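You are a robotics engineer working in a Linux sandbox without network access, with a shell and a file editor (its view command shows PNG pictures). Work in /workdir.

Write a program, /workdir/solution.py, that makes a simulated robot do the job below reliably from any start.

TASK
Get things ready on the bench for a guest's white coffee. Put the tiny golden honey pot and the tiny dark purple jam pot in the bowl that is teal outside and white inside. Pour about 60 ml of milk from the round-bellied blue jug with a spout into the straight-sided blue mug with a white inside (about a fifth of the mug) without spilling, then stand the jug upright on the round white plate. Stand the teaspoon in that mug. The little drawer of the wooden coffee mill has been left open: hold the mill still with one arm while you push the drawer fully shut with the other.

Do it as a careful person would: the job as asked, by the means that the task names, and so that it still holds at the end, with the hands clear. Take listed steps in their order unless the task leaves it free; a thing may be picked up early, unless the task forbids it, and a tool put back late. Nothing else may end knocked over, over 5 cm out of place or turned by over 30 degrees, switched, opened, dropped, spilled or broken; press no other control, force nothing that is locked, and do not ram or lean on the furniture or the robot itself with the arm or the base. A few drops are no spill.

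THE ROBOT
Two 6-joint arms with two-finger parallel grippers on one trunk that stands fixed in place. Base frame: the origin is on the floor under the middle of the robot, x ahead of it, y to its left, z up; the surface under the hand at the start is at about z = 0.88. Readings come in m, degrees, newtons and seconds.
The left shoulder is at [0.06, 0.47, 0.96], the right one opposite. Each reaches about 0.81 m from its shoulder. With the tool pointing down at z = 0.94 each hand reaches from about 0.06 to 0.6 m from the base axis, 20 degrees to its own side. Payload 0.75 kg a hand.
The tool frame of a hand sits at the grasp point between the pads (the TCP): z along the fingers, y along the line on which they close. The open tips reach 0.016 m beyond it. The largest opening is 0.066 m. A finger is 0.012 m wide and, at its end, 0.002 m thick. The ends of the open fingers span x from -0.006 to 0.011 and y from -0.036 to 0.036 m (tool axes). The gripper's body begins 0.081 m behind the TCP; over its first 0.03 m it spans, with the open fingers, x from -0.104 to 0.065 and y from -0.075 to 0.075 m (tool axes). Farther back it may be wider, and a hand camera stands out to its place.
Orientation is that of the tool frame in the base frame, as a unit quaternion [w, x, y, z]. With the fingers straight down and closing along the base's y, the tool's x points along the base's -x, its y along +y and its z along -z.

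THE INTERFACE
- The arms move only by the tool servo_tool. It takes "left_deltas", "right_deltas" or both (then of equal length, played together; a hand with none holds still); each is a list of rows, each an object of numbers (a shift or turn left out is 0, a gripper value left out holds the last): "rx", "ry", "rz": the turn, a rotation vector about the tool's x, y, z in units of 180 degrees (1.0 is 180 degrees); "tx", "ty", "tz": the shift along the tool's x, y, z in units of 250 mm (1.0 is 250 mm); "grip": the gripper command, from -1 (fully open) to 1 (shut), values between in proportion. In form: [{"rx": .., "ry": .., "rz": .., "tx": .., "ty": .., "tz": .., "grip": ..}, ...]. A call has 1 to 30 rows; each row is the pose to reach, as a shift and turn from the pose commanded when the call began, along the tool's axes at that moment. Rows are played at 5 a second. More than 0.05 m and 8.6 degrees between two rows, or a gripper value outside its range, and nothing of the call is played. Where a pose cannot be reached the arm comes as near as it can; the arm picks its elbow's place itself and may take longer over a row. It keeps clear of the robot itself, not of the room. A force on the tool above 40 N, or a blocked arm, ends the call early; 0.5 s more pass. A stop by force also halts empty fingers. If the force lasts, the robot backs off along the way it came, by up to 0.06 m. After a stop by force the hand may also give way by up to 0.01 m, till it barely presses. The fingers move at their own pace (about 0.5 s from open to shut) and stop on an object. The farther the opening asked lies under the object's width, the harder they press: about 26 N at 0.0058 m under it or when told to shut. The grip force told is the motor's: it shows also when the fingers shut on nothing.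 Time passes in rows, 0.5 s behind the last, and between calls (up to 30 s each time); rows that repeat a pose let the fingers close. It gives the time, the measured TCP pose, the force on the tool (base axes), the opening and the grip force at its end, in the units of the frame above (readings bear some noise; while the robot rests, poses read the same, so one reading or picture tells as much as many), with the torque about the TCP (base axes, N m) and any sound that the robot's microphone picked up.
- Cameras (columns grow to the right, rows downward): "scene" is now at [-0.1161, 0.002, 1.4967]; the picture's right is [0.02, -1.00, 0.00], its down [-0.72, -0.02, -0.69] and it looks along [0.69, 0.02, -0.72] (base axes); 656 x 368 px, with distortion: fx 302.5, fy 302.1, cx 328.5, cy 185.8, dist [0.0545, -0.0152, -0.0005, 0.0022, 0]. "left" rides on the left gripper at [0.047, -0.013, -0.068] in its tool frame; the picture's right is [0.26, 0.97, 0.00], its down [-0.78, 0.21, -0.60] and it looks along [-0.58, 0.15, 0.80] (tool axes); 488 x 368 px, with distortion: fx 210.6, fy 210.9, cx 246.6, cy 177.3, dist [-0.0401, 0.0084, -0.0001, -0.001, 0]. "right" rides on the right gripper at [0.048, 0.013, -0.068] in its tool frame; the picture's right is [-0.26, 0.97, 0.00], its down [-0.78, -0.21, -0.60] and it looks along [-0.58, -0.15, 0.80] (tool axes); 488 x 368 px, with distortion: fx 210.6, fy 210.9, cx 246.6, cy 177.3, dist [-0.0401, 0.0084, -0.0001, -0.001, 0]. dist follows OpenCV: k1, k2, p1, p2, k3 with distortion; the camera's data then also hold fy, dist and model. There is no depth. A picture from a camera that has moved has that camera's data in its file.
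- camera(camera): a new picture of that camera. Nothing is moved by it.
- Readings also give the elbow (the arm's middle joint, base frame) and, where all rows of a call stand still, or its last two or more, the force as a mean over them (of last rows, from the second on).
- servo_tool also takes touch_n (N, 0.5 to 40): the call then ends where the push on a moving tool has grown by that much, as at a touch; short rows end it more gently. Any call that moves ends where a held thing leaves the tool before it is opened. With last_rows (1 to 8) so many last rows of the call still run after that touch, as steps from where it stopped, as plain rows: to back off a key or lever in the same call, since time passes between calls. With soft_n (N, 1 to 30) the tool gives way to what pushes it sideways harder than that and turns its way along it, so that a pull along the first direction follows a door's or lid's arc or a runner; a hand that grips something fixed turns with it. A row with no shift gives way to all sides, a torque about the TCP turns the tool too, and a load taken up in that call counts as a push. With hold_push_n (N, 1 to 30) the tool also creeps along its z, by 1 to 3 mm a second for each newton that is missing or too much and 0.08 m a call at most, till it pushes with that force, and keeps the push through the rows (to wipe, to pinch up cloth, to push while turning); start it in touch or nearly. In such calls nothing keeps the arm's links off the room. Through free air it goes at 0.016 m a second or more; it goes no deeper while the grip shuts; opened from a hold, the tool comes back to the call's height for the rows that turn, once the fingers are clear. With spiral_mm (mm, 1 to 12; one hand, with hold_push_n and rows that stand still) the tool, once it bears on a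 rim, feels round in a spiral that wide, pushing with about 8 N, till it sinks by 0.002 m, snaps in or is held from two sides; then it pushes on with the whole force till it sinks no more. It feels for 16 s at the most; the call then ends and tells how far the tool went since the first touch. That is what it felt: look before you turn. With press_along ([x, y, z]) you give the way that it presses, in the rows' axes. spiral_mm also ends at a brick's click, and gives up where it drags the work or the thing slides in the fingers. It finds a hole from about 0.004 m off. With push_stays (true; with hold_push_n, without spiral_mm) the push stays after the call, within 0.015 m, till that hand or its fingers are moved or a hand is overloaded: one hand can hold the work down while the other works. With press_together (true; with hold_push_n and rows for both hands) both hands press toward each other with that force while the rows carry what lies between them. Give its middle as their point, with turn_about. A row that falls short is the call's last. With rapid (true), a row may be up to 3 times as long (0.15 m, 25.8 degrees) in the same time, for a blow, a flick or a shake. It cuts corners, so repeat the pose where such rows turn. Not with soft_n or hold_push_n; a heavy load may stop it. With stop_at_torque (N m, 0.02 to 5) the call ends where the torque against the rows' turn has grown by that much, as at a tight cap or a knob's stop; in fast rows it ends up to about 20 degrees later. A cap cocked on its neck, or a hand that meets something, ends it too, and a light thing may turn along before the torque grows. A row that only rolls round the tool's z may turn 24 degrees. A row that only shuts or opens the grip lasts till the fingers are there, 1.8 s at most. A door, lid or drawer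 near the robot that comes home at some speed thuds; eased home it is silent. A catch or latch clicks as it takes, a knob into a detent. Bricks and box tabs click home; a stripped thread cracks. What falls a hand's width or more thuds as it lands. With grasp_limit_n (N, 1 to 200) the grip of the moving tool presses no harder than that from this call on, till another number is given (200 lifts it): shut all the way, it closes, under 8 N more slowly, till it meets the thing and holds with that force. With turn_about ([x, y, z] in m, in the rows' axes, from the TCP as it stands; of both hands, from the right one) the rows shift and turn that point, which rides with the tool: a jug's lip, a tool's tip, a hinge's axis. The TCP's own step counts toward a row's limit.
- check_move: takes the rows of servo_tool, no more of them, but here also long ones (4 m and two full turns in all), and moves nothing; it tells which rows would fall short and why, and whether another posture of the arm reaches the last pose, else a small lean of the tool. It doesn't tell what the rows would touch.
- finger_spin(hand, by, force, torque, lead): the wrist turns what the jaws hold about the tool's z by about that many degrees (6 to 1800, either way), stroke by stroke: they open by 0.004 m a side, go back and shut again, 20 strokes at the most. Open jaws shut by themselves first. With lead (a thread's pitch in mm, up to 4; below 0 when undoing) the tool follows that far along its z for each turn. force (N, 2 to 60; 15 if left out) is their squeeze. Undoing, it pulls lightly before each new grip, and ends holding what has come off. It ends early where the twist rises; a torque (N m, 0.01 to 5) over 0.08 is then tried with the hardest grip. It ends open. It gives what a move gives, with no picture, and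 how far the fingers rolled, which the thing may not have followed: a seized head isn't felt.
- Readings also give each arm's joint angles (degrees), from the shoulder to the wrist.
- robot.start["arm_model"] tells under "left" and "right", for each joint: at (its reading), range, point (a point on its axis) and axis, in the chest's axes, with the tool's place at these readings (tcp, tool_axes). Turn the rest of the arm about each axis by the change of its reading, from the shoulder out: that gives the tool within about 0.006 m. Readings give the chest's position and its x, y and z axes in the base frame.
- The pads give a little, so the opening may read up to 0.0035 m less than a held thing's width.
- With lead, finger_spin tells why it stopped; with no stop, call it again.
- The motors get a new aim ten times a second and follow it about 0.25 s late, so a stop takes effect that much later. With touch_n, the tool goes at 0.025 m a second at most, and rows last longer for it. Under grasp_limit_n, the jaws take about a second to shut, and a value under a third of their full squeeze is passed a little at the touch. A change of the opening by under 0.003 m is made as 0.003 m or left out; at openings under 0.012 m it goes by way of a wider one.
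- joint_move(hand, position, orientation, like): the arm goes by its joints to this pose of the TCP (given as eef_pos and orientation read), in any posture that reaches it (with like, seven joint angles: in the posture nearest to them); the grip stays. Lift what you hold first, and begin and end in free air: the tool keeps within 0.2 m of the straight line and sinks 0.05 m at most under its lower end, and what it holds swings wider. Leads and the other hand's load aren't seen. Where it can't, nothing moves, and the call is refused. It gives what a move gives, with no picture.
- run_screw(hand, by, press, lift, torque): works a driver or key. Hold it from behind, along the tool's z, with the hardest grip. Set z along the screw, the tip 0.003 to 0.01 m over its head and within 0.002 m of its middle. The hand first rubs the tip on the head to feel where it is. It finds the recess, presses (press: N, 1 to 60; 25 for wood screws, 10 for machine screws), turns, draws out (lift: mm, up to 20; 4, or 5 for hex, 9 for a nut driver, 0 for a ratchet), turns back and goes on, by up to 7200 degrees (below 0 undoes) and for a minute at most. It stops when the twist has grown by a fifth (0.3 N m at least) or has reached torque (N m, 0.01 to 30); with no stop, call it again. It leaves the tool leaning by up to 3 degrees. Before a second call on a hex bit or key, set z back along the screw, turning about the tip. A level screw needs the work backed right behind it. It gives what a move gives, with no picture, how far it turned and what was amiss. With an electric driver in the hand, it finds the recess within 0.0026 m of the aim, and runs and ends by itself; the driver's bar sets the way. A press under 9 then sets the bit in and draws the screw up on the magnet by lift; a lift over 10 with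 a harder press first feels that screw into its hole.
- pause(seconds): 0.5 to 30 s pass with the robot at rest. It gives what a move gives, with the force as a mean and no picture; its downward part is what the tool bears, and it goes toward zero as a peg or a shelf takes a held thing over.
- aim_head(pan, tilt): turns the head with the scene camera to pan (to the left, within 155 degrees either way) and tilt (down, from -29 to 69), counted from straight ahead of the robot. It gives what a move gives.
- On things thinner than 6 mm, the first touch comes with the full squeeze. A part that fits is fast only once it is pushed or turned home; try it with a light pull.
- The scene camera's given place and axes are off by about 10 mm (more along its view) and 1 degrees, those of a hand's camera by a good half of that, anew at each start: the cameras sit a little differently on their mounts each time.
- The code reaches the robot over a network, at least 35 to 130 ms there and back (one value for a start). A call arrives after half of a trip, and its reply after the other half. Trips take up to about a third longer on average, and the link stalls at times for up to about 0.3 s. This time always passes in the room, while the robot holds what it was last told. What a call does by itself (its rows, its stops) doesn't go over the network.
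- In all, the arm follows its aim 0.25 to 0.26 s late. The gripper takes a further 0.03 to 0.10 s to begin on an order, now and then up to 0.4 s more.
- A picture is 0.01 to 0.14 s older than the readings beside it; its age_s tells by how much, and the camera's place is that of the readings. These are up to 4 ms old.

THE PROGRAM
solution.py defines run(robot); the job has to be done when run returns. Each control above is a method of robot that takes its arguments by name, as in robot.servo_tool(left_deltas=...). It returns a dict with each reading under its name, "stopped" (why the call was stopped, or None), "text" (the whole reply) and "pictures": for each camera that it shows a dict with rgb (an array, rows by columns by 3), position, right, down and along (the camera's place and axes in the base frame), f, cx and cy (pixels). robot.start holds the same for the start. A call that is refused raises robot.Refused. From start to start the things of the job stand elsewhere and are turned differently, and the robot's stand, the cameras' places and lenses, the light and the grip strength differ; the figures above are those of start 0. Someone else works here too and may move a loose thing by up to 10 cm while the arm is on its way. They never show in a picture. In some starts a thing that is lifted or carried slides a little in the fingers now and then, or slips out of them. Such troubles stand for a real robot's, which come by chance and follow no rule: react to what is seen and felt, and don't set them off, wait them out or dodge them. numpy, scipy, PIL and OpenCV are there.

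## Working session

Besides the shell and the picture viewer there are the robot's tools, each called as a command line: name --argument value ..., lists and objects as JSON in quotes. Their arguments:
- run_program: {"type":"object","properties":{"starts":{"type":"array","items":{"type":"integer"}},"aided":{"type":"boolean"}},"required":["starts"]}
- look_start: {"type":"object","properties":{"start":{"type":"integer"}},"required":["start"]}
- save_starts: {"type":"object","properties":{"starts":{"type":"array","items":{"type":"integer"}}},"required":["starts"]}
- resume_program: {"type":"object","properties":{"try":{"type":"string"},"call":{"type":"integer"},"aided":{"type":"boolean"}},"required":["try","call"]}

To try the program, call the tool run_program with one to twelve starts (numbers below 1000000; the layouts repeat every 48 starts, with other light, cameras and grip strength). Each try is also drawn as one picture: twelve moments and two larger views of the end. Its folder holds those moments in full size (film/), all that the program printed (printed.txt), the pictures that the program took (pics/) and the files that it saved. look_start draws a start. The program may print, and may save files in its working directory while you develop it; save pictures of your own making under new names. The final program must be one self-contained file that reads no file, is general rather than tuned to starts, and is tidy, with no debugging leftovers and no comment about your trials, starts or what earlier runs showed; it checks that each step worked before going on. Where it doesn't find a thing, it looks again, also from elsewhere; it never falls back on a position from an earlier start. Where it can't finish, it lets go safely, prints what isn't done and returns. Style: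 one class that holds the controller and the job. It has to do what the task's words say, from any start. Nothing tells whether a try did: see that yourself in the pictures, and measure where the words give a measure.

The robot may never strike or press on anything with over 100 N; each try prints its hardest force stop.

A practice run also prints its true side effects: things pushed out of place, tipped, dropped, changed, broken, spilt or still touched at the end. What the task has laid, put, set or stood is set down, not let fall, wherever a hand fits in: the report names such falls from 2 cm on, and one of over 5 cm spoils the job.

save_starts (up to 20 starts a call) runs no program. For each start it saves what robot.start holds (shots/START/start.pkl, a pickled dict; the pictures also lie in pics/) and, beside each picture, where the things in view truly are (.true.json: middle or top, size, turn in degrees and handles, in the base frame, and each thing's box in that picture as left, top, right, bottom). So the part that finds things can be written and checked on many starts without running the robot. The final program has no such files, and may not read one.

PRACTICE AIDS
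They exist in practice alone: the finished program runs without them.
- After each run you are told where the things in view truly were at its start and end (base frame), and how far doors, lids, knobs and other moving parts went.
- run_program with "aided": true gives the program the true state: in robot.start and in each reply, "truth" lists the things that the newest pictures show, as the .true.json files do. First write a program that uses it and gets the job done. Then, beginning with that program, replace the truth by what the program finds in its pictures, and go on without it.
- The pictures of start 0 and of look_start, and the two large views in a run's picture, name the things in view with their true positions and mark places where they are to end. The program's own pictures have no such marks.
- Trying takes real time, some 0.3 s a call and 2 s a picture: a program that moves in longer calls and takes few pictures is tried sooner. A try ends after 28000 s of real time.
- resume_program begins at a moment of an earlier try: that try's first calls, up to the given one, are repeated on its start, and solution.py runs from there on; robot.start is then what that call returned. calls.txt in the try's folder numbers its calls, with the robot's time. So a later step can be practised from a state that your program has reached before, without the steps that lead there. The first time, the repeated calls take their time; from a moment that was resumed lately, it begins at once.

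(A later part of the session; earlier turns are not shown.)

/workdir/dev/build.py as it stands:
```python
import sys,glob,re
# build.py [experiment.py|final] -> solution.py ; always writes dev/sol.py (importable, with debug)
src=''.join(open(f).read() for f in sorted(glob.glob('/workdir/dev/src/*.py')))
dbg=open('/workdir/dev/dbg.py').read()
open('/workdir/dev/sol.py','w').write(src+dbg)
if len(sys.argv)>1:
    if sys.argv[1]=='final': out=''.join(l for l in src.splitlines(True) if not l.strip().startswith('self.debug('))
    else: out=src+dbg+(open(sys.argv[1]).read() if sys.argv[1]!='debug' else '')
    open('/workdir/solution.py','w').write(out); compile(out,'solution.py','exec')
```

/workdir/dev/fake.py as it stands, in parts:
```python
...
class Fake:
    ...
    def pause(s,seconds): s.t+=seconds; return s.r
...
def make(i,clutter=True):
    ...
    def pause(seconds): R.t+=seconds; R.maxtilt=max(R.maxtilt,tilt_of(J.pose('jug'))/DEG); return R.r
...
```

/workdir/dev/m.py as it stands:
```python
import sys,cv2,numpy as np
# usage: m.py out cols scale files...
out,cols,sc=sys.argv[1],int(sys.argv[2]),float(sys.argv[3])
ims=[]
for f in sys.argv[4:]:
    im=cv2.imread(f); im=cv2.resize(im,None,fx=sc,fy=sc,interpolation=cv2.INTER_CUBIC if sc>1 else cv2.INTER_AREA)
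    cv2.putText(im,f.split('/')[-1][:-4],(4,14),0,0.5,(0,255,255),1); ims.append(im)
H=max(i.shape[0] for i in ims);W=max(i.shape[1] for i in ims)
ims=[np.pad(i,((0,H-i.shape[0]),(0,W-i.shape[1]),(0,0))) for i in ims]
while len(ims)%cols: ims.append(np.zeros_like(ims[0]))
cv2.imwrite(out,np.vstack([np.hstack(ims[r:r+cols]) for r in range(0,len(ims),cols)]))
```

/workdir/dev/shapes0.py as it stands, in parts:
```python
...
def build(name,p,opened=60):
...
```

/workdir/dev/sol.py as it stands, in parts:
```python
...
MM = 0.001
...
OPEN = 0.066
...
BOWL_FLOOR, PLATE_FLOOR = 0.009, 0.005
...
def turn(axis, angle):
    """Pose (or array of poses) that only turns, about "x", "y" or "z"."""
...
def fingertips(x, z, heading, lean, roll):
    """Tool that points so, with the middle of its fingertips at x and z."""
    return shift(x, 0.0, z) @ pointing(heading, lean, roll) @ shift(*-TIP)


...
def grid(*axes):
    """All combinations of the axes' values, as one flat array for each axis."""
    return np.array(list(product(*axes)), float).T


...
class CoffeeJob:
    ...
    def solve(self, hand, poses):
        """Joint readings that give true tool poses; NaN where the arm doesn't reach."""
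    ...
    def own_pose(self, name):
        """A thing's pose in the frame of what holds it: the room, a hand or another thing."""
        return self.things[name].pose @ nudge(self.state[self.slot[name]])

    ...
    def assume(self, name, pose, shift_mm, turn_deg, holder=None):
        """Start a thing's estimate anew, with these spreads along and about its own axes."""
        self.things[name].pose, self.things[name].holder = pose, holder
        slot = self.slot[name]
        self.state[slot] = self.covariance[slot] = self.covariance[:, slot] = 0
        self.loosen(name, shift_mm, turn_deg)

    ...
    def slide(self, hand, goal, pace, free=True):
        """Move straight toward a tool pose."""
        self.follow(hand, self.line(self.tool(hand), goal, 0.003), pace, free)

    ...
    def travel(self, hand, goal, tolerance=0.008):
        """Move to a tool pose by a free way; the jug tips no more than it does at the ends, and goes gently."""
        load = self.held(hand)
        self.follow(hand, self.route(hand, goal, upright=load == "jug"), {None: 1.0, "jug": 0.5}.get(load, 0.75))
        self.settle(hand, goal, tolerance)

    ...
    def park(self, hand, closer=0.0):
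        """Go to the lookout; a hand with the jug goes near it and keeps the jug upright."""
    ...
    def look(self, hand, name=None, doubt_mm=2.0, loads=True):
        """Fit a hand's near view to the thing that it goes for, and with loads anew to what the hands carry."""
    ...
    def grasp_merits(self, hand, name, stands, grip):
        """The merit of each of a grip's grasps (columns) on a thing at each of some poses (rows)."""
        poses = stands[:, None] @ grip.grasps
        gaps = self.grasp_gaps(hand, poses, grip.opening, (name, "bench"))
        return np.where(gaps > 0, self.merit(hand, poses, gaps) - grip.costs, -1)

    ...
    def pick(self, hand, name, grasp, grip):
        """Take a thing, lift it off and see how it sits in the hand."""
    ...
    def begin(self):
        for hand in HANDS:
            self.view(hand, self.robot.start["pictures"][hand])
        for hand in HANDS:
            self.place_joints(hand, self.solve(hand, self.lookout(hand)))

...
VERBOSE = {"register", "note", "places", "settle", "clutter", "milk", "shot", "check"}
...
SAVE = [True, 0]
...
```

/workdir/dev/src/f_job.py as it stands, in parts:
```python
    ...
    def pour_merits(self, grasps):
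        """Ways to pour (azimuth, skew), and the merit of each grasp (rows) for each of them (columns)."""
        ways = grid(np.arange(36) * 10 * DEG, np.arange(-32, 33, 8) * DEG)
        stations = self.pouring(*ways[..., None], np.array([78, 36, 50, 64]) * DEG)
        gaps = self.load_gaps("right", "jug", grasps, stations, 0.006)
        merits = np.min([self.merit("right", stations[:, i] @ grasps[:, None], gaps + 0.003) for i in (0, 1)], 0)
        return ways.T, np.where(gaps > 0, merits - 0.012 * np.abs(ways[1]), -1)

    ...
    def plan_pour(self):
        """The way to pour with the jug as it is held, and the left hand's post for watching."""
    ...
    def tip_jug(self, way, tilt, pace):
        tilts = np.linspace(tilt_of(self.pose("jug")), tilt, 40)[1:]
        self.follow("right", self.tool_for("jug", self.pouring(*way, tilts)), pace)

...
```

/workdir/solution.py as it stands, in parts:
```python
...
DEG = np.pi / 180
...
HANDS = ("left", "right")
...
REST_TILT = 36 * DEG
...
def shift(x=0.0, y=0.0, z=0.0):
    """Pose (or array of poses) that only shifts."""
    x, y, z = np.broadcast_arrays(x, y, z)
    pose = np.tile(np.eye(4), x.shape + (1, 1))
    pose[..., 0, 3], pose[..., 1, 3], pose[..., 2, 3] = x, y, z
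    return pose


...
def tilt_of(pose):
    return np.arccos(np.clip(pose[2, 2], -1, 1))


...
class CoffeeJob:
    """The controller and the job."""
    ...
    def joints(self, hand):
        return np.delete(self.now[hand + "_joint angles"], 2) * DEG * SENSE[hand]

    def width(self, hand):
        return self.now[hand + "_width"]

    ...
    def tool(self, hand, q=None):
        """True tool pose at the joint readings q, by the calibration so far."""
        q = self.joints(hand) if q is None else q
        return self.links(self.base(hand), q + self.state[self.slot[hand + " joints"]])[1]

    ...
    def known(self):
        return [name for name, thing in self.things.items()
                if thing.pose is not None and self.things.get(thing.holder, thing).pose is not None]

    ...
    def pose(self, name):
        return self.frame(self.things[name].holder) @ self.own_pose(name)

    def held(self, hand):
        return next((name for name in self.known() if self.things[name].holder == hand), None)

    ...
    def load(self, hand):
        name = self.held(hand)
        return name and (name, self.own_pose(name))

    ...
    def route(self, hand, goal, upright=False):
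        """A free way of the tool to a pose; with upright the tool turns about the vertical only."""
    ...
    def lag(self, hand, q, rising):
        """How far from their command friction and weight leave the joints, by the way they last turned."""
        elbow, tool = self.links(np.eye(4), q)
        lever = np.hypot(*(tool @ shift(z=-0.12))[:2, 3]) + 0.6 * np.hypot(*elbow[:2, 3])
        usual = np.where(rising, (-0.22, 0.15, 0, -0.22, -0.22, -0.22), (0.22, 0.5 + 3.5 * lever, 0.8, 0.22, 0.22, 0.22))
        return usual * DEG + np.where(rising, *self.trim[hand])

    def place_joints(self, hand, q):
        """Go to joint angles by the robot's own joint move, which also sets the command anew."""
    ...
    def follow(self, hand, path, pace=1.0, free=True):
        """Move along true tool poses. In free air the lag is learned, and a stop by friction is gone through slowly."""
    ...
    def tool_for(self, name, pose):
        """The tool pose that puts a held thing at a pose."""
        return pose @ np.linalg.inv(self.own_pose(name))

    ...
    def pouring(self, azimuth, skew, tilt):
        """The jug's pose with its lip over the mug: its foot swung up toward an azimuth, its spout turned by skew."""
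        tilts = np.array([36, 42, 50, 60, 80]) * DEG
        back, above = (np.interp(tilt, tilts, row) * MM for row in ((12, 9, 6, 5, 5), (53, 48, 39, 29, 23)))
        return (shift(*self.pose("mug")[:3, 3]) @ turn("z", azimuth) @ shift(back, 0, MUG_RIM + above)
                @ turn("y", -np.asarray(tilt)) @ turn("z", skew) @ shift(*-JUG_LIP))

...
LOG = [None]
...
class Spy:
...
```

```bash
cd /workdir/dev; cat snap.py; cat > mkres.py <<'EOF'
# mkres.py run snap-index experiment.py : builds solution.py = sol + embedded snapshot + experiment
import sys,pickle,base64,subprocess,zlib
S=pickle.load(open(f'/workdir/runs/{sys.argv[1]}/snap.pkl','rb')); k=int(sys.argv[2])
s=[x for x in S if x['i']==k][0]; s=dict(s); s['mount']={x['camera']:x['given'] for x in S if x['camera']!='scene'}
print('call',s['n'],'time',s['now']['time'])
pre='''
import base64,zlib
def restored(robot):
    s=pickle.loads(zlib.decompress(base64.b64decode(%r)))
    LOG[0]=open("log.txt","w"); J=CoffeeJob(Spy(robot)); J.now=s["now"]; J.state=s["state"]; J.covariance=np.float64(s["covariance"]); J.bench_colour=s["bench"]; J.mount=s["mount"]; J.uncalibrated=set()
    for n,(p,h) in s["things"].items(): J.things[n].pose,J.things[n].holder=p,h; J.things[n].taken_from=None
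    for h in HANDS:
        q=J.joints(h); J.opening[h]=0 if J.held(h) else J.width(h); J.least_width[h]=.001
    J.bench_front=min(J.pose(n)[0,3] for n in J.known())
    return J
def recommand(J,h,rising):
    J.rising[h]=np.array(rising,bool); q=J.joints(h); J.place_joints(h,q-J.lag(h,q,J.rising[h]))
''' % base64.b64encode(zlib.compress(pickle.dumps(s)))
open('/tmp/x.py','w').write(pre+open(sys.argv[3]).read()); subprocess.run(['python3','/workdir/dev/build.py','/tmp/x.py'])
EOF
cat > x_slip.py <<'EOF'
def run(robot):
    J=restored(robot); h="right"
    def show(tag):
        r=J.now; T=[t for t in robot.camera(camera="right").get("truth",[]) if "jug" in t["name"]]
        own=None
        if T: own=((np.linalg.inv(J.tool(h))@shift(*T[0]["centre"]))[:3,3]*1e3).round(1)
        print(tag,r["time"],r["right_eef_pos"],r["right_width"],r["right_ft_force"],r.get("stopped"),T and (T[0]["tilt"],own),'est',round(tilt_of(J.pose("jug"))/DEG))
    show("start"); recommand(J,h,[0,0,0,1,1,1]); show("re")
    path=J.route(h,J.tool_for("jug",J.pouring(320*DEG,-16*DEG,REST_TILT)),True)
    for part in np.array_split(path,9):
        J.follow(h,part,.5,free=False); show("")
EOF
python3 mkres.py 021_start138 32 x_slip.py
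```

```text
# exact replay of a recorded register call: J,view,names = restore(run, snap)
import sol,pickle,glob,os,sys,re
from sol import *
sol.SAVE[0]=False; sol.VERBOSE.clear()
import json
IDX={}
def snaps(run): return pickle.load(open(f'/workdir/runs/{run}/snap.pkl','rb'))
def restore(run,s):
    J=CoffeeJob(Record(start=s['now'])); J.uncalibrated=set(); J.bench_colour=dict(s['bench'])
    if run not in IDX: IDX[run]=[(f,json.load(open(f))) for f in sorted(glob.glob(f'/workdir/runs/{run}/pics/*.json'))]
    L=s['lens']; same=[(f,j) for f,j in IDX[run] if s['camera'] in f and np.allclose(j['position'],L['position'],atol=1e-4) and np.allclose(j['along'],L['along'],atol=1e-3) and j.get('age_s')==L.get('age_s')]
    fs=[min(same,key=lambda a:abs(int(os.path.basename(a[0]).split('_')[0])-1.15*s['n']))[0][:-4]+'png']
    p=dict(s['lens'],rgb=np.ascontiguousarray(cv2.imread(fs[-1])[:,:,::-1]))
    v=J.view(s['camera'],p); v.given=s['given']
    J.state=s['state'].copy(); J.covariance=s['covariance'].astype(float)
    for n,(pose,h) in s['things'].items(): J.things[n].pose,J.things[n].holder=pose,h
    J.aim(v); v.seen={}
    return J,v,s['names']
def crop(J,v,name,S=300,z=2.,pt=None,key=None):
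    c=J.project(v,(J.pose(name)[:3,3] if pt is None else pt)[None])[0]; M=np.c_[np.eye(2)*z,S/2-c*z]
    src=v.lens['rgb'][:,:,::-1] if key is None else cv2.cvtColor(np.uint8(v.maps[key]*255*~J.screen(v)),cv2.COLOR_GRAY2BGR)
    im=cv2.warpAffine(src,M,(S,S),flags=cv2.INTER_CUBIC)
    for h in J.hulls(v,name,J.pose(name)): cv2.polylines(im,[np.int32((h.pixels-c)*z+S/2)],True,(0,255,0) if name in v.seen else (0,0,255),1)
    return im
def sheet(ims,n,f='/tmp/a.png'):
    ims=ims+[ims[0]*0]*(-len(ims)%n); cv2.imwrite(f,np.vstack([np.hstack(ims[i:i+n]) for i in range(0,len(ims),n)]))
call 66 time 68.3
```

resume_program --try "021_start138" --call 66 --aided true

```text
start 138: the program ran to its end; ended at 81 s after 21 calls; force stops 0; side effects: milk jug tipped; spilled 113 ml or g; milk jug is still touched; something was spilt; picture: runs/022_start138/film.png
truly, at the start (base frame, m): small honey pot middle [0.355, 0.187, 0.9], turned 73.0 degrees; bowl top [0.486, 0.419, 0.887], turned 179.0 degrees; small jam pot middle [0.467, 0.308, 0.9], turned 94.0 degrees; milk jug middle [0.358, 0.011, 0.93], turned -106.0 degrees; blue mug middle [0.461, -0.13, 0.924], turned 180.0 degrees; plate top [0.46, -0.31, 0.885], turned 0.0 degrees; coffee mill middle [0.591, 0.072, 0.978], turned -152.0 degrees; coffee mill drawer middle [0.558, 0.134, 0.921], slid to 0.06 (shut 0.0, open 0.075); teaspoon middle [0.37, -0.15, 0.887], turned -90.0 degrees; coffee mill crank middle [0.538, 0.044, 1.101], turned to 0.0 degrees (shut 0.0, open 360.0); plate middle [0.46, -0.31, 0.891], turned 0.0 degrees; teal breakfast bowl middle [0.486, 0.419, 0.911], turned 179.0 degrees; orange half middle [0.631, 0.238, 0.912], turned 8.0 degrees
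truly, at the end (base frame, m): small honey pot middle [0.472, 0.433, 0.908], turned 148.0 degrees; bowl top [0.486, 0.419, 0.887], turned 179.0 degrees; small jam pot middle [0.501, 0.403, 0.91], turned 138.0 degrees; milk jug middle [0.553, -0.23, 0.991], turned -97.0 degrees; blue mug middle [0.461, -0.13, 0.924], turned 180.0 degrees; plate top [0.46, -0.31, 0.885], turned 0.0 degrees; coffee mill middle [0.591, 0.072, 0.978], turned -152.0 degrees; coffee mill drawer middle [0.558, 0.134, 0.921], slid to 0.06 (shut 0.0, open 0.075); teaspoon middle [0.37, -0.15, 0.887], turned -90.0 degrees; lettuce leaf middle [0.628, -0.22, 0.894], turned -89.0 degrees; lettuce leaf middle [0.627, -0.128, 0.894], turned -92.0 degrees; plate middle [0.46, -0.31, 0.891], turned 0.0 degrees; tray of washed lettuce middle [0.665, -0.22, 0.892], turned -90.0 degrees; lettuce leaf middle [0.629, -0.313, 0.893], turned -90.0 degrees; lettuce leaf middle [0.702, -0.22, 0.892], turned -85.0 degrees; lettuce leaf middle [0.702, -0.128, 0.892], turned -82.0 degrees
truly, parts that move: coffee mill drawer slides from 0 (shut) to 75 (open) mm: 60 at the start, 60 to 60 on the way, 60 at the end; coffee mill crank turns from 0 (shut) to 360 (open) degrees: 0 at the start, 0 to 0 on the way, 0 at the end
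start 68.3 [0.3482, -0.0096, 0.9724] 0.0089 [-0.1, -1.3, -13.6] None (4, array([-14.7,   1.2,  26.9])) est 1
re 69.3 [0.3483, -0.0097, 0.9731] 0.0089 [6.0, 11.0, -3.3] None (4, array([-14.5,   0.8,  26.7])) est 1
 70.8 [0.3511, -0.0517, 1.009] 0.0118 [-2.3, -1.8, -14.1] None (75, array([31.6,  4.7, 43.7])) est 9
 72.1 [0.3525, -0.0907, 1.0548] 0.0114 [-1.3, -0.9, -13.8] None (80, array([30.3,  5.8, 43.1])) est 16
 73.3 [0.361, -0.1237, 1.0854] 0.0112 [-1.0, -1.1, -12.2] None (69, array([17.4,  7.1, 50.9])) est 22
 74.6 [0.3977, -0.1562, 1.0901] 0.0112 [-15.8, -16.9, -15.5] None (71, array([17.7,  7.2, 52.1])) est 24
 75.9 [0.4332, -0.1862, 1.0928] 0.0112 [-17.9, -14.8, -16.4] None (74, array([15.9,  6.8, 50.5])) est 26
 77.2 [0.4703, -0.2167, 1.0964] 0.011 [-18.0, -12.2, -14.2] None (76, array([16.6,  6.5, 49.6])) est 28
 78.6 [0.5079, -0.2484, 1.1009] 0.011 [-24.0, -12.6, -18.2] None (78, array([16.1,  5.5, 49.2])) est 30
 79.9 [0.5249, -0.2325, 1.0739] 0.011 [1.9, 0.9, 4.2] None (81, array([15.4,  4.8, 49.7])) est 33
 81.0 [0.5345, -0.2038, 1.0386] 0.011 [-23.0, -15.4, -11.9] None (84, array([16.3,  4.3, 49.4])) est 35
```

```bash
cd /workdir/dev; cat > x_slip.py <<'EOF'
def run(robot):
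    J=restored(robot); h="right"
    def show(tag):
        r=J.now; T=[t for t in robot.camera(camera="right").get("truth",[]) if "jug" in t["name"]]
        own=None
        if T: own=((np.linalg.inv(J.tool(h))@shift(*T[0]["centre"]))[:3,3]*1e3).round(1)
        print(tag,r["time"],r["right_eef_pos"],r["right_width"],r.get("stopped"),T and (T[0]["centre"][2],T[0]["tilt"],own))
    show("start"); J.now=robot.pause(seconds=4); show("pause"); recommand(J,h,[0,0,0,1,1,1]); show("re")
    P=J.tool(h)
    for z in (.005,.01,.015,.02,.025,.03,.04,.05,.06,.08):
        J.slide(h,shift(z=z)@P,.08,free=False); show("")
EOF
python3 mkres.py 021_start138 32 x_slip.py
```

```text
call 66 time 68.3
```

resume_program --try "021_start138" --call 66 --aided true

```text
start 138: the program ran to its end; ended at 91 s after 25 calls; force stops 0; side effects: milk jug tipped; spilled 55 ml or g; milk jug is still touched; something was spilt; picture: runs/023_start138/film.png
truly, at the start (base frame, m): small honey pot middle [0.355, 0.187, 0.9], turned 73.0 degrees; bowl top [0.486, 0.419, 0.887], turned 179.0 degrees; small jam pot middle [0.467, 0.308, 0.9], turned 94.0 degrees; milk jug middle [0.358, 0.011, 0.93], turned -106.0 degrees; blue mug middle [0.461, -0.13, 0.924], turned 180.0 degrees; plate top [0.46, -0.31, 0.885], turned 0.0 degrees; coffee mill middle [0.591, 0.072, 0.978], turned -152.0 degrees; coffee mill drawer middle [0.558, 0.134, 0.921], slid to 0.06 (shut 0.0, open 0.075); teaspoon middle [0.37, -0.15, 0.887], turned -90.0 degrees; coffee mill crank middle [0.538, 0.044, 1.101], turned to 0.0 degrees (shut 0.0, open 360.0); plate middle [0.46, -0.31, 0.891], turned 0.0 degrees; teal breakfast bowl middle [0.486, 0.419, 0.911], turned 179.0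 degrees; orange half middle [0.631, 0.238, 0.912], turned 8.0 degrees
truly, at the end (base frame, m): small honey pot middle [0.472, 0.433, 0.908], turned 148.0 degrees; bowl top [0.486, 0.419, 0.887], turned 179.0 degrees; small jam pot middle [0.501, 0.403, 0.91], turned 138.0 degrees; milk jug middle [0.345, -0.025, 0.986], turned -107.0 degrees; blue mug middle [0.461, -0.13, 0.924], turned 180.0 degrees; plate top [0.46, -0.31, 0.885], turned 0.0 degrees; coffee mill middle [0.591, 0.072, 0.978], turned -152.0 degrees; coffee mill drawer middle [0.558, 0.134, 0.921], slid to 0.06 (shut 0.0, open 0.075); teaspoon middle [0.37, -0.15, 0.887], turned -90.0 degrees; mug top [0.48, -0.13, 0.886], turned 180.0 degrees; coffee mill crank middle [0.538, 0.044, 1.101], turned to 0.0 degrees (shut 0.0, open 360.0); lettuce leaf middle [0.627, -0.128, 0.894], turned -92.0 degrees; teal breakfast bowl middle [0.486, 0.419, 0.911], turned 179.0 degrees; plate middle [0.46, -0.31, 0.891], turned 0.0 degrees; lettuce leaf middle [0.628, -0.22, 0.894], turned -89.0 degrees; lettuce leaf middle [0.702, -0.128, 0.892], turned -82.0 degrees
truly, parts that move: coffee mill drawer slides from 0 (shut) to 75 (open) mm: 60 at the start, 60 to 60 on the way, 60 at the end; coffee mill crank turns from 0 (shut) to 360 (open) degrees: 0 at the start, 0 to 0 on the way, 0 at the end
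start 68.3 [0.3482, -0.0096, 0.9724] 0.0089 None (0.953, 4, array([-14.7,   1.2,  26.9]))
pause 73.1 [0.3485, -0.0088, 0.9759] 0.0089 None (0.957, 3, array([-14. ,   0.8,  27. ]))
re 74.0 [0.3489, -0.009, 0.9763] 0.0089 None (0.957, 3, array([-13.9,   0.5,  27. ]))
 75.0 [0.3484, -0.0104, 0.9768] 0.0089 None (0.957, 4, array([-14. ,   0.1,  27.1]))
 76.3 [0.3478, -0.0101, 0.983] 0.0089 None (0.963, 4, array([-14.5,   0.4,  27.9]))
 77.6 [0.3457, -0.0094, 0.9863] 0.0089 None (0.967, 4, array([-14.7,   0.5,  27.5]))
 78.8 [0.3488, -0.0115, 0.9896] 0.0089 None (0.97, 4, array([-14.2,   0.3,  26.9]))
 80.7 [0.3474, -0.0101, 0.9952] 0.0089 None (0.975, 4, array([-14.8,   1. ,  27.9]))
 82.6 [0.3469, -0.0089, 1.0017] 0.0089 None (0.982, 4, array([-14.6,   1.1,  27.1]))
 84.7 [0.3483, -0.0101, 1.0095] 0.0089 None (0.99, 4, array([-14.8,   1.1,  26.7]))
 86.7 [0.3494, -0.0101, 1.0222] 0.0123 None (0.953, 65, array([37.3,  1.1, 60.4]))
 88.6 [0.3475, -0.0085, 1.0323] 0.0123 None (0.963, 65, array([37.1,  1.6, 61. ]))
 91.1 [0.3478, -0.0089, 1.0556] 0.0123 None (0.986, 65, array([36.9,  1.6, 61.8]))
```

```bash
cd /workdir/dev
cat > x_slip.py <<'EOF'
def run(robot):
    J=restored(robot); h="right"
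    def show(tag):
        r=J.now; T=[t for t in robot.camera(camera="right").get("truth",[]) if "jug" in t["name"]]
        own=None
        if T: own=((np.linalg.inv(J.tool(h))@shift(*T[0]["centre"]))[:3,3]*1e3).round(1)
        print(tag,r["time"],r["right_eef_pos"],r["right_width"],r["right_gripper_force"],r.get("stopped"),T and (T[0]["centre"][2],T[0]["tilt"],T[0]["yaw"],own))
    for k in HANDS: recommand(J,k,[0,0,0,1,1,1])
    neck = Record(opening=OPEN, widths=(0.05, 0.064))
    J.pick(h,"jug",fingertips(0,.08,np.pi,35*DEG,np.pi)@shift(z=.004) if not np.isnan(J.solve(h,J.pose("jug")@fingertips(0,.08,np.pi,35*DEG,np.pi))[0]) else fingertips(0,.08,np.pi,35*DEG,0)@shift(z=.004),neck)
    show("picked"); P=J.tool(h)
    for z in (.015,.03,.045,.06,.08,.1):
        J.slide(h,shift(z=z)@P,.15,free=False); show("")
    for k in range(6):
        J.slide(h,shift(0,-.12*(k%2==0),.1)@P,.3,free=False); show("carry")
EOF
python3 mkres.py 021_start138 28 x_slip.py
```

```text
call 50 time 52.8
```

resume_program --try "021_start138" --call 50 --aided true

```text
start 138: the program crashed; ended at 78 s after 26 calls; force stops 0; side effects: something was spilt; picture: runs/024_start138/film.png
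truly, at the start (base frame, m): small honey pot middle [0.355, 0.187, 0.9], turned 73.0 degrees; bowl top [0.486, 0.419, 0.887], turned 179.0 degrees; small jam pot middle [0.467, 0.308, 0.9], turned 94.0 degrees; milk jug middle [0.358, 0.011, 0.93], turned -106.0 degrees; blue mug middle [0.461, -0.13, 0.924], turned 180.0 degrees; plate top [0.46, -0.31, 0.885], turned 0.0 degrees; coffee mill middle [0.591, 0.072, 0.978], turned -152.0 degrees; coffee mill drawer middle [0.558, 0.134, 0.921], slid to 0.06 (shut 0.0, open 0.075); teaspoon middle [0.37, -0.15, 0.887], turned -90.0 degrees; coffee mill crank middle [0.538, 0.044, 1.101], turned to 0.0 degrees (shut 0.0, open 360.0); plate middle [0.46, -0.31, 0.891], turned 0.0 degrees; teal breakfast bowl middle [0.486, 0.419, 0.911], turned 179.0 degrees; orange half middle [0.631, 0.238, 0.912], turned 8.0 degrees
truly, at the end (base frame, m): small honey pot middle [0.472, 0.433, 0.908], turned 148.0 degrees; bowl top [0.486, 0.419, 0.887], turned 179.0 degrees; small jam pot middle [0.501, 0.403, 0.91], turned 138.0 degrees; milk jug middle [0.36, 0.019, 0.93], turned -103.0 degrees; blue mug middle [0.461, -0.13, 0.924], turned 180.0 degrees; plate top [0.46, -0.31, 0.885], turned 0.0 degrees; coffee mill middle [0.591, 0.072, 0.978], turned -152.0 degrees; coffee mill drawer middle [0.558, 0.134, 0.921], slid to 0.06 (shut 0.0, open 0.075); teaspoon middle [0.37, -0.15, 0.887], turned -90.0 degrees; teal breakfast bowl middle [0.486, 0.419, 0.911], turned 179.0 degrees; orange half middle [0.63, 0.403, 0.912], turned 58.0 degrees; orange half middle [0.629, 0.321, 0.912], turned -67.0 degrees; coffee mill crank middle [0.538, 0.044, 1.101], turned to 0.0 degrees (shut 0.0, open 360.0); fruit board middle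 [0.67, 0.32, 0.887], turned -90.0 degrees; egg middle [0.629, 0.552, 0.91], turned 161.0 degrees; orange half middle [0.631, 0.238, 0.912], turned 8.0 degrees
truly, parts that move: coffee mill drawer slides from 0 (shut) to 75 (open) mm: 60 at the start, 60 to 60 on the way, 60 at the end; coffee mill crank turns from 0 (shut) to 360 (open) degrees: 0 at the start, 0 to 0 on the way, 0 at the end
picked 71.8 [0.3575, 0.0227, 0.9878] 0.0602 25.0 None (0.951, 0, -106.0, array([-27.3,  -1.4,  26.4]))
 73.2 [0.3571, 0.0227, 1.0033] 0.0602 25.1 None (0.967, 1, -106.0, array([-27. ,  -0.4,  26.1]))
 74.5 [0.3564, 0.0234, 1.0173] 0.0602 24.9 None (0.981, 0, -106.0, array([-27.3,  -0.2,  26. ]))
Traceback (most recent call last):
  File "solution.py", line 1837, in run
    J.slide(h,shift(z=z)@P,.15,free=False); show("")
    ~~~~~~~^^^^^^^^^^^^^^^^^^^^^^^^^^^^^^^
  File "solution.py", line 1075, in slide
    self.follow(hand, self.line(self.tool(hand), goal, 0.003), pace, free)
    ~~~~~~~~~~~^^^^^^^^^^^^^^^^^^^^^^^^^^^^^^^^^^^^^^^^^^^^^^^^^^^^^^^^^^^
  File "solution.py", line 1052, in follow
    self.lead(hand, wanted, pace / (1 + stops))
    ~~~~~~~~~^^^^^^^^^^^^^^^^^^^^^^^^^^^^^^^^^^
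  File "solution.py", line 1043, in lead
    self.play(hand, np.array([np.interp(marks, efforts, joint) for joint in commands.T]).T)
    ~~~~~~~~~^^^^^^^^^^^^^^^^^^^^^^^^^^^^^^^^^^^^^^^^^^^^^^^^^^^^^^^^^^^^^^^^^^^^^^^^^^^^^^
  File "solution.py", line 1003, in play
    raise RuntimeError(f"the {hand} arm was {stopped.split(';')[0]}")
RuntimeError: the right arm was stopped in row 3 (right hand): the held thing left the tool
```

```bash
cd /workdir/dev; cat > x_slip.py <<'EOF'
def run(robot):
    J=restored(robot)
    def show(tag):
        r=J.now; T=[t for t in robot.camera(camera=h).get("truth",[]) if "jug" in t["name"]]
        own=None
        if T: own=((np.linalg.inv(J.tool(h))@shift(*T[0]["centre"]))[:3,3]*1e3).round(1)
        print(tag,r["time"],r[h+"_eef_pos"][2],r[h+"_width"],r.get("stopped"),T and (T[0]["centre"][2],T[0]["tilt"],T[0]["yaw"],own))
    for k in HANDS: recommand(J,k,[0,0,0,1,1,1])
    heading,lean,roll=grid((np.pi/2,-np.pi/2),(62*DEG,),(0,np.pi))
    G=fingertips(0,.072,heading,lean,roll)@shift(z=.012)
    grip=Record(grasps=G,costs=0,opening=OPEN,widths=(0.05,0.0655))
    M=np.array([J.grasp_merits(k,"jug",J.pose("jug")[None],grip)[0] for k in HANDS]); print(M.round(4))
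    k,i=np.unravel_index(M.argmax(),M.shape); h=HANDS[k]
    J.pick(h,"jug",G[i],grip)
    show("picked"); P=J.tool(h)
    try:
        for z in (.015,.03,.045,.06,.08,.1):
            J.slide(h,shift(z=z)@P,.15,free=False); show("")
        for k in range(4):
            J.slide(h,shift(0,-.08*(k%2==0),.1)@P,.3,free=False); show("carry")
        J.look(h); A=J.pose("jug")
        for t in (20,40,0):
            J.slide(h,J.tool_for("jug",A@turn("y",-t*DEG)),.3,free=False); show(t)
    except RuntimeError as e: print(e); show("end")
EOF
python3 mkres.py 021_start138 28 x_slip.py; cat > t_x.py <<'EOF'
from fake import *
sol.VERBOSE.clear(); sol.SAVE[0]=False
J,R=make(42); J.begin()
for n in ('honey','jam'): J.assume(n,shift(z=BOWL_FLOOR),0,0,'bowl')
heading,lean,roll=grid((np.pi/2,-np.pi/2),(62*DEG,),(0,np.pi))
G=fingertips(0,.072,heading,lean,roll)@shift(z=.012)
grip=Record(grasps=G,costs=0,opening=OPEN,widths=(0.05,0.0655))
print(np.array([J.grasp_merits(k,"jug",J.pose("jug")[None],grip)[0] for k in HANDS]))
EOF
python3 t_x.py
```

```text
call 50 time 52.8
[[ 0.01132004  0.012345   -1.         -1.        ]
 [ 0.01151398  0.01262135 -1.         -1.        ]]
```

resume_program --try "021_start138" --call 50 --aided true

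```text
start 138: the program crashed; ended at 64 s after 11 calls; force stops 0; side effects: milk jug is still touched; picture: runs/025_start138/film.png
truly, at the start (base frame, m): small honey pot middle [0.355, 0.187, 0.9], turned 73.0 degrees; bowl top [0.486, 0.419, 0.887], turned 179.0 degrees; small jam pot middle [0.467, 0.308, 0.9], turned 94.0 degrees; milk jug middle [0.358, 0.011, 0.93], turned -106.0 degrees; blue mug middle [0.461, -0.13, 0.924], turned 180.0 degrees; plate top [0.46, -0.31, 0.885], turned 0.0 degrees; coffee mill middle [0.591, 0.072, 0.978], turned -152.0 degrees; coffee mill drawer middle [0.558, 0.134, 0.921], slid to 0.06 (shut 0.0, open 0.075); teaspoon middle [0.37, -0.15, 0.887], turned -90.0 degrees; coffee mill crank middle [0.538, 0.044, 1.101], turned to 0.0 degrees (shut 0.0, open 360.0); plate middle [0.46, -0.31, 0.891], turned 0.0 degrees; teal breakfast bowl middle [0.486, 0.419, 0.911], turned 179.0 degrees; orange half middle [0.631, 0.238, 0.912], turned 8.0 degrees
truly, at the end (base frame, m): small honey pot middle [0.472, 0.433, 0.908], turned 148.0 degrees; bowl top [0.486, 0.419, 0.887], turned 179.0 degrees; small jam pot middle [0.501, 0.403, 0.91], turned 138.0 degrees; milk jug middle [0.368, 0.008, 0.93], turned -94.0 degrees; blue mug middle [0.461, -0.13, 0.924], turned 180.0 degrees; plate top [0.46, -0.31, 0.885], turned 0.0 degrees; coffee mill middle [0.591, 0.072, 0.978], turned -152.0 degrees; coffee mill drawer middle [0.558, 0.134, 0.921], slid to 0.06 (shut 0.0, open 0.075); teaspoon middle [0.37, -0.15, 0.887], turned -90.0 degrees; mug top [0.48, -0.13, 0.886], turned 180.0 degrees; teal breakfast bowl middle [0.486, 0.419, 0.911], turned 179.0 degrees; orange half middle [0.63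, 0.403, 0.912], turned 58.0 degrees; orange half middle [0.629, 0.321, 0.912], turned -67.0 degrees; fruit board middle [0.67, 0.32, 0.887], turned -90.0 degrees; egg middle [0.629, 0.552, 0.91], turned 161.0 degrees; orange half middle [0.631, 0.238, 0.912], turned 8.0 degrees
truly, parts that move: coffee mill drawer slides from 0 (shut) to 75 (open) mm: 60 at the start, 60 to 60 on the way, 60 at the end; coffee mill crank turns from 0 (shut) to 360 (open) degrees: 0 at the start, 0 to 0 on the way, 0 at the end
[[ 0.0114  0.0126 -1.     -1.    ]
 [ 0.0115  0.0126 -1.     -1.    ]]
Traceback (most recent call last):
  File "solution.py", line 1838, in run
    J.pick(h,"jug",G[i],grip)
    ~~~~~~^^^^^^^^^^^^^^^^^^^
  File "solution.py", line 1230, in pick
    self.clasp(hand, name, grasp, grip)
    ~~~~~~~~~~^^^^^^^^^^^^^^^^^^^^^^^^^
  File "solution.py", line 1218, in clasp
    self.look(hand, name, 1.5)
    ~~~~~~~~~^^^^^^^^^^^^^^^^^
  File "solution.py", line 1155, in look
    raise RuntimeError(f"the {name} is not where it was")
RuntimeError: the jug is not where it was
```

```bash
cd /workdir/dev; cut -c1-170 ../runs/025_start138/log.txt; python3 m.py /tmp/v.png 3 0.5 ../runs/025_start138/ov_*.jpg
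```

```text
      #1 joint l n=0 t=53.9 p=[0.5061, 0.4014, 0.9872] w=0.0541 g=0.0 F=[-2.6, 0.7, -9.6] q=[9, 20, 77, -1, 84, -40] 
      #2 joint r n=0 t=54.6 p=[0.2695, -0.361, 1.1679] w=0.0659 g=0.1 F=[2.9, 2.4, -0.6] q=[17, -28, 98, 13, 98, -41] 
      #3 servo r n=19 t=59.1 p=[0.2994, 0.0509, 0.9733] w=0.0659 g=0.0 F=[-3.9, -30.2, -2.1] q=[83, 52, 45, -62, 94, -79] 
    settle right [-1.6 -0.4 -3.1] [[0.1, 0.0, 0.0, 0.0, 0.0, 0.0], [0.0, 0.0, 0.4, 0.4, -0.0, 0.3]]
  [1] t=59.1 cpu=0 right drawer:0.69 jug:0.87 mill:0.65 spoon:0.87 
      #5 servo r n=1 t=60.0 p=[0.3041, 0.0523, 0.9792] w=0.0659 g=0.1 F=[-3.6, -32.5, -2.8] q=[83, 53, 42, -63, 95, -79] 
    settle right [ 1.  -0.6 -1.3] [[0.1, -0.3, 0.0, 0.0, -0.4, 0.0], [-0.1, 0.0, 1.1, 0.5, -0.0, 0.2]]
      #6 servo r n=3 t=61.3 p=[0.3281, 0.0458, 0.9689] w=0.0659 g=0.0 F=[3.9, 35.3, -0.8] q=[80, 52, 46, -63, 91, -78] 
      #7 servo r n=1 t=62.1 p=[0.3288, 0.0467, 0.9676] w=0.0659 g=0.0 F=[-5.3, -31.3, -1.4] q=[80, 52, 45, -63, 92, -77] 
    settle right [0.6 1.3 1.6] [[0.1, 0.1, 0.2, 0.0, -0.2, 0.2], [-0.0, -0.4, 0.1, 0.3, -0.3, 0.2]]
  [2] t=62.1 cpu=0 right drawer:0.68 jug:0.90 mill:0.58 
      #9 servo r n=3 t=63.5 p=[0.3538, 0.0376, 0.9552] w=0.0659 g=0.1 F=[4.9, 28.7, -0.5] q=[78, 52, 48, -64, 88, -76] 
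      #10 servo r n=1 t=64.3 p=[0.3542, 0.0371, 0.951] w=0.0659 g=0.1 F=[5.0, 31.1, -0.6] q=[78, 52, 49, -64, 88, -76] 
    settle right [ 0.2 -0.5 -0.2] [[0.1, 0.1, 0.1, 0.0, -0.2, 0.2], [0.0, -0.6, 0.1, -0.1, 0.1, 0.2]]
  [3] t=64.3 cpu=1 right  GONE jug mill
```

View /tmp/v.png

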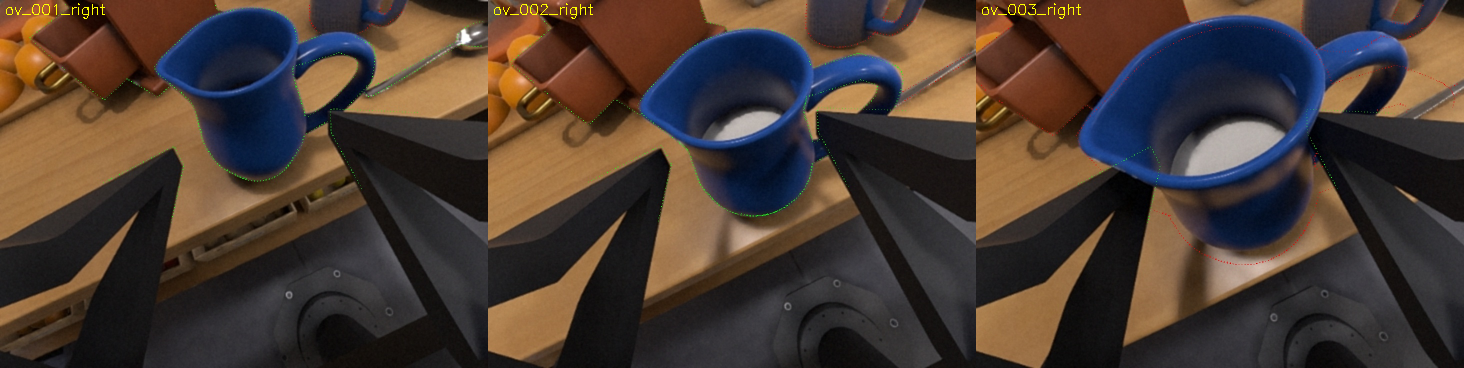

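```bash
cd /workdir/dev; python3 - <<'EOF'
s=open('x_slip.py').read()
s=s.replace('grid((np.pi/2,-np.pi/2),(62*DEG,),(0,np.pi))','grid((np.pi,),(58*DEG,),(0,np.pi))').replace('fingertips(0,.072,heading,lean,roll)@shift(z=.012)','fingertips(0,.079,heading,lean,roll)@shift(z=.022)')
s=s.replace('for t in (20,40,0):','for t in ():').replace("    k,i=np.unravel","    J.look0=J.look\n    def look(*a,**k):\n        try: return J.look0(*a,**k)\n        except RuntimeError as e: print(e)\n    J.look=look\n    k,i=np.unravel")
open('x_slip.py','w').write(s)
EOF
python3 mkres.py 021_start138 28 x_slip.py
```

```text
call 50 time 52.8
```

resume_program --try "021_start138" --call 50 --aided true

```text
start 138: the program ran to its end; ended at 88 s after 37 calls; force stops 0; side effects: milk jug is still touched; picture: runs/026_start138/film.png
truly, at the start (base frame, m): small honey pot middle [0.355, 0.187, 0.9], turned 73.0 degrees; bowl top [0.486, 0.419, 0.887], turned 179.0 degrees; small jam pot middle [0.467, 0.308, 0.9], turned 94.0 degrees; milk jug middle [0.358, 0.011, 0.93], turned -106.0 degrees; blue mug middle [0.461, -0.13, 0.924], turned 180.0 degrees; plate top [0.46, -0.31, 0.885], turned 0.0 degrees; coffee mill middle [0.591, 0.072, 0.978], turned -152.0 degrees; coffee mill drawer middle [0.558, 0.134, 0.921], slid to 0.06 (shut 0.0, open 0.075); teaspoon middle [0.37, -0.15, 0.887], turned -90.0 degrees; coffee mill crank middle [0.538, 0.044, 1.101], turned to 0.0 degrees (shut 0.0, open 360.0); plate middle [0.46, -0.31, 0.891], turned 0.0 degrees; teal breakfast bowl middle [0.486, 0.419, 0.911], turned 179.0 degrees; orange half middle [0.631, 0.238, 0.912], turned 8.0 degrees
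truly, at the end (base frame, m): small honey pot middle [0.472, 0.433, 0.908], turned 148.0 degrees; bowl top [0.486, 0.419, 0.887], turned 179.0 degrees; small jam pot middle [0.501, 0.403, 0.91], turned 138.0 degrees; milk jug middle [0.358, 0.009, 1.044], turned -106.0 degrees; blue mug middle [0.461, -0.13, 0.924], turned 180.0 degrees; plate top [0.46, -0.31, 0.885], turned 0.0 degrees; coffee mill middle [0.591, 0.072, 0.978], turned -152.0 degrees; coffee mill drawer middle [0.558, 0.134, 0.921], slid to 0.06 (shut 0.0, open 0.075); teaspoon middle [0.37, -0.15, 0.887], turned -90.0 degrees; teal breakfast bowl middle [0.486, 0.419, 0.911], turned 179.0 degrees; orange half middle [0.63, 0.403, 0.912], turned 58.0 degrees; orange half middle [0.629, 0.321, 0.912], turned -67.0 degrees; coffee mill crank middle [0.538, 0.044, 1.101], turned to 0.0 degrees (shut 0.0, open 360.0); fruit board middle [0.67, 0.32, 0.887], turned -90.0 degrees; egg middle [0.629, 0.552, 0.91], turned 161.0 degrees; orange half middle [0.631, 0.238, 0.912], turned 8.0 degrees
truly, parts that move: coffee mill drawer slides from 0 (shut) to 75 (open) mm: 60 at the start, 60 to 60 on the way, 60 at the end; coffee mill crank turns from 0 (shut) to 360 (open) degrees: 0 at the start, 0 to 0 on the way, 0 at the end
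[[-1.     -1.    ]
 [-1.      0.0058]]
picked 68.8 0.9718 0.0602 None (0.951, 1, -106.0, array([-30.5,  -1.8,  -5.1]))
 70.2 0.9868 0.0602 None (0.966, 1, -106.0, array([-31.1,  -2.5,  -4.7]))
 71.5 1.0014 0.0602 None (0.98, 1, -106.0, array([-30.9,  -2.4,  -4.9]))
 72.8 1.0163 0.0602 None (0.994, 1, -106.0, array([-31.3,  -2.6,  -4. ]))
 74.0 1.0316 0.0602 None (1.01, 1, -106.0, array([-31. ,  -2.7,  -4.4]))
 75.9 1.0521 0.0602 None (1.03, 1, -106.0, array([-31.2,  -2.6,  -4.7]))
 77.8 1.0709 0.0602 None (1.049, 1, -106.0, array([-31.4,  -2.7,  -5. ]))
carry 80.1 1.0722 0.0602 None (1.05, 1, -106.0, array([-32.1,  -2.1,  -4.8]))
carry 82.5 1.0663 0.0602 None (1.044, 1, -106.0, array([-31.3,  -2.5,  -4.5]))
carry 85.0 1.0718 0.0602 None (1.05, 1, -106.0, array([-31.6,  -2.1,  -4.7]))
carry 87.5 1.0666 0.0602 None (1.044, 1, -106.0, array([-31.7,  -3.3,  -3.9]))
```

```bash
cd /workdir/dev; grep -n "0\.006" src/f_job.py | cut -c1-150; cat > x_slip.py <<'EOF'
LEAN,L,ZC=55,22,79
def run(robot):
    J=restored(robot); h="right"
    def show(tag):
        r=J.now; T=[t for t in robot.camera(camera=h).get("truth",[]) if "jug" in t["name"]]
        own=None
        if T: own=((np.linalg.inv(J.tool(h))@shift(*T[0]["centre"]))[:3,3]*1e3).round(1)
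        print(tag,r["time"],r[h+"_eef_pos"][2],r[h+"_width"],r.get("stopped"),'rigid',round(tilt_of(J.tool(h)@own0)/DEG),'est',round(tilt_of(J.pose("jug"))/DEG),T and (T[0]["tilt"],own))
    for k in HANDS: recommand(J,k,[0,0,0,1,1,1])
    J.park("left")
    G=fingertips(0,ZC*MM,np.pi,LEAN*DEG,np.pi)@shift(z=L*MM)
    J.pick(h,"jug",G,Record(opening=OPEN,widths=(0.05,0.0655))); own0=J.own_pose("jug")
    show("picked")
    way,post=J.plan_pour(); print(way/DEG)
    J.travel(h,J.tool_for("jug",J.pouring(*way,10*DEG))); show("there")
    for t in (20,30,40,50):
        J.tip_jug(way,t*DEG,.4); show(t); J.look(h)
    for t in (57,64,70):
        J.tip_jug(way,t*DEG,.4); show(t); J.now=robot.pause(seconds=2.5); J.look(h); show(t)
    J.tip_jug(way,20*DEG,.4); J.look(h); show("back")
EOF
python3 mkres.py 021_start138 28 x_slip.py; cat > t_x.py <<'EOF'
from fake import *
sol.VERBOSE.clear(); sol.SAVE[0]=False
J,R=make(42); J.begin()
for n in ('honey','jam'): J.assume(n,shift(z=BOWL_FLOOR),0,0,'bowl')
lean,roll=grid(np.array([40,45,50,55,60])*DEG,(0,np.pi))
G=fingertips(0,.079,np.pi,lean,roll)@shift(z=.022)
grip=Record(grasps=G,costs=0,opening=OPEN,widths=(0.05,0.0655))
print(np.array([J.grasp_merits(k,"jug",J.pose("jug")[None],grip)[0] for k in HANDS]).round(4))
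w,m=J.pour_merits(G); print(m.max(1).round(4),(w[m.argmax(1)]/DEG).tolist())
EOF
python3 t_x.py
```

```text
46:        gaps = self.load_gaps("right", "jug", grasps, stations, 0.006)
102:        centres, radii = self.arm_balls("right", self.solve("right", later[0]), 0.006, self.load("right"))
106:        merits = (self.merit("left", poses[free], gaps[free] / 2) - 0.04 * distance[free] - 0.006 * jug_aside
183:            gaps = self.clearance("right", self.tool_for("jug", self.pouring(*way, tilts)), 0.006, self.load("right"))
347:                if given > 0.004 or (ahead < 0.005 and (given > 0.0015 or ahead - goal > 0.006)):
call 50 time 52.8
[[-1.     -1.     -1.     -1.     -1.     -1.     -1.     -1.     -1.     -1.    ]
 [-1.      0.0107 -1.      0.0109 -1.      0.0111 -1.      0.0094 -1.      0.0036]]
[0.0102 0.01   0.0108 0.0102 0.0112 0.011  0.0112 0.0112 0.0112 0.0112] [[300.0, -8.0], [130.0, 8.0], [300.0, -8.0], [140.0, 8.0], [300.0, -8.0], [140.0, 8.0], [300.0, -8.0], [140.0, 8.0], [300.0, -8.0], [140.0, 8.0]]
```

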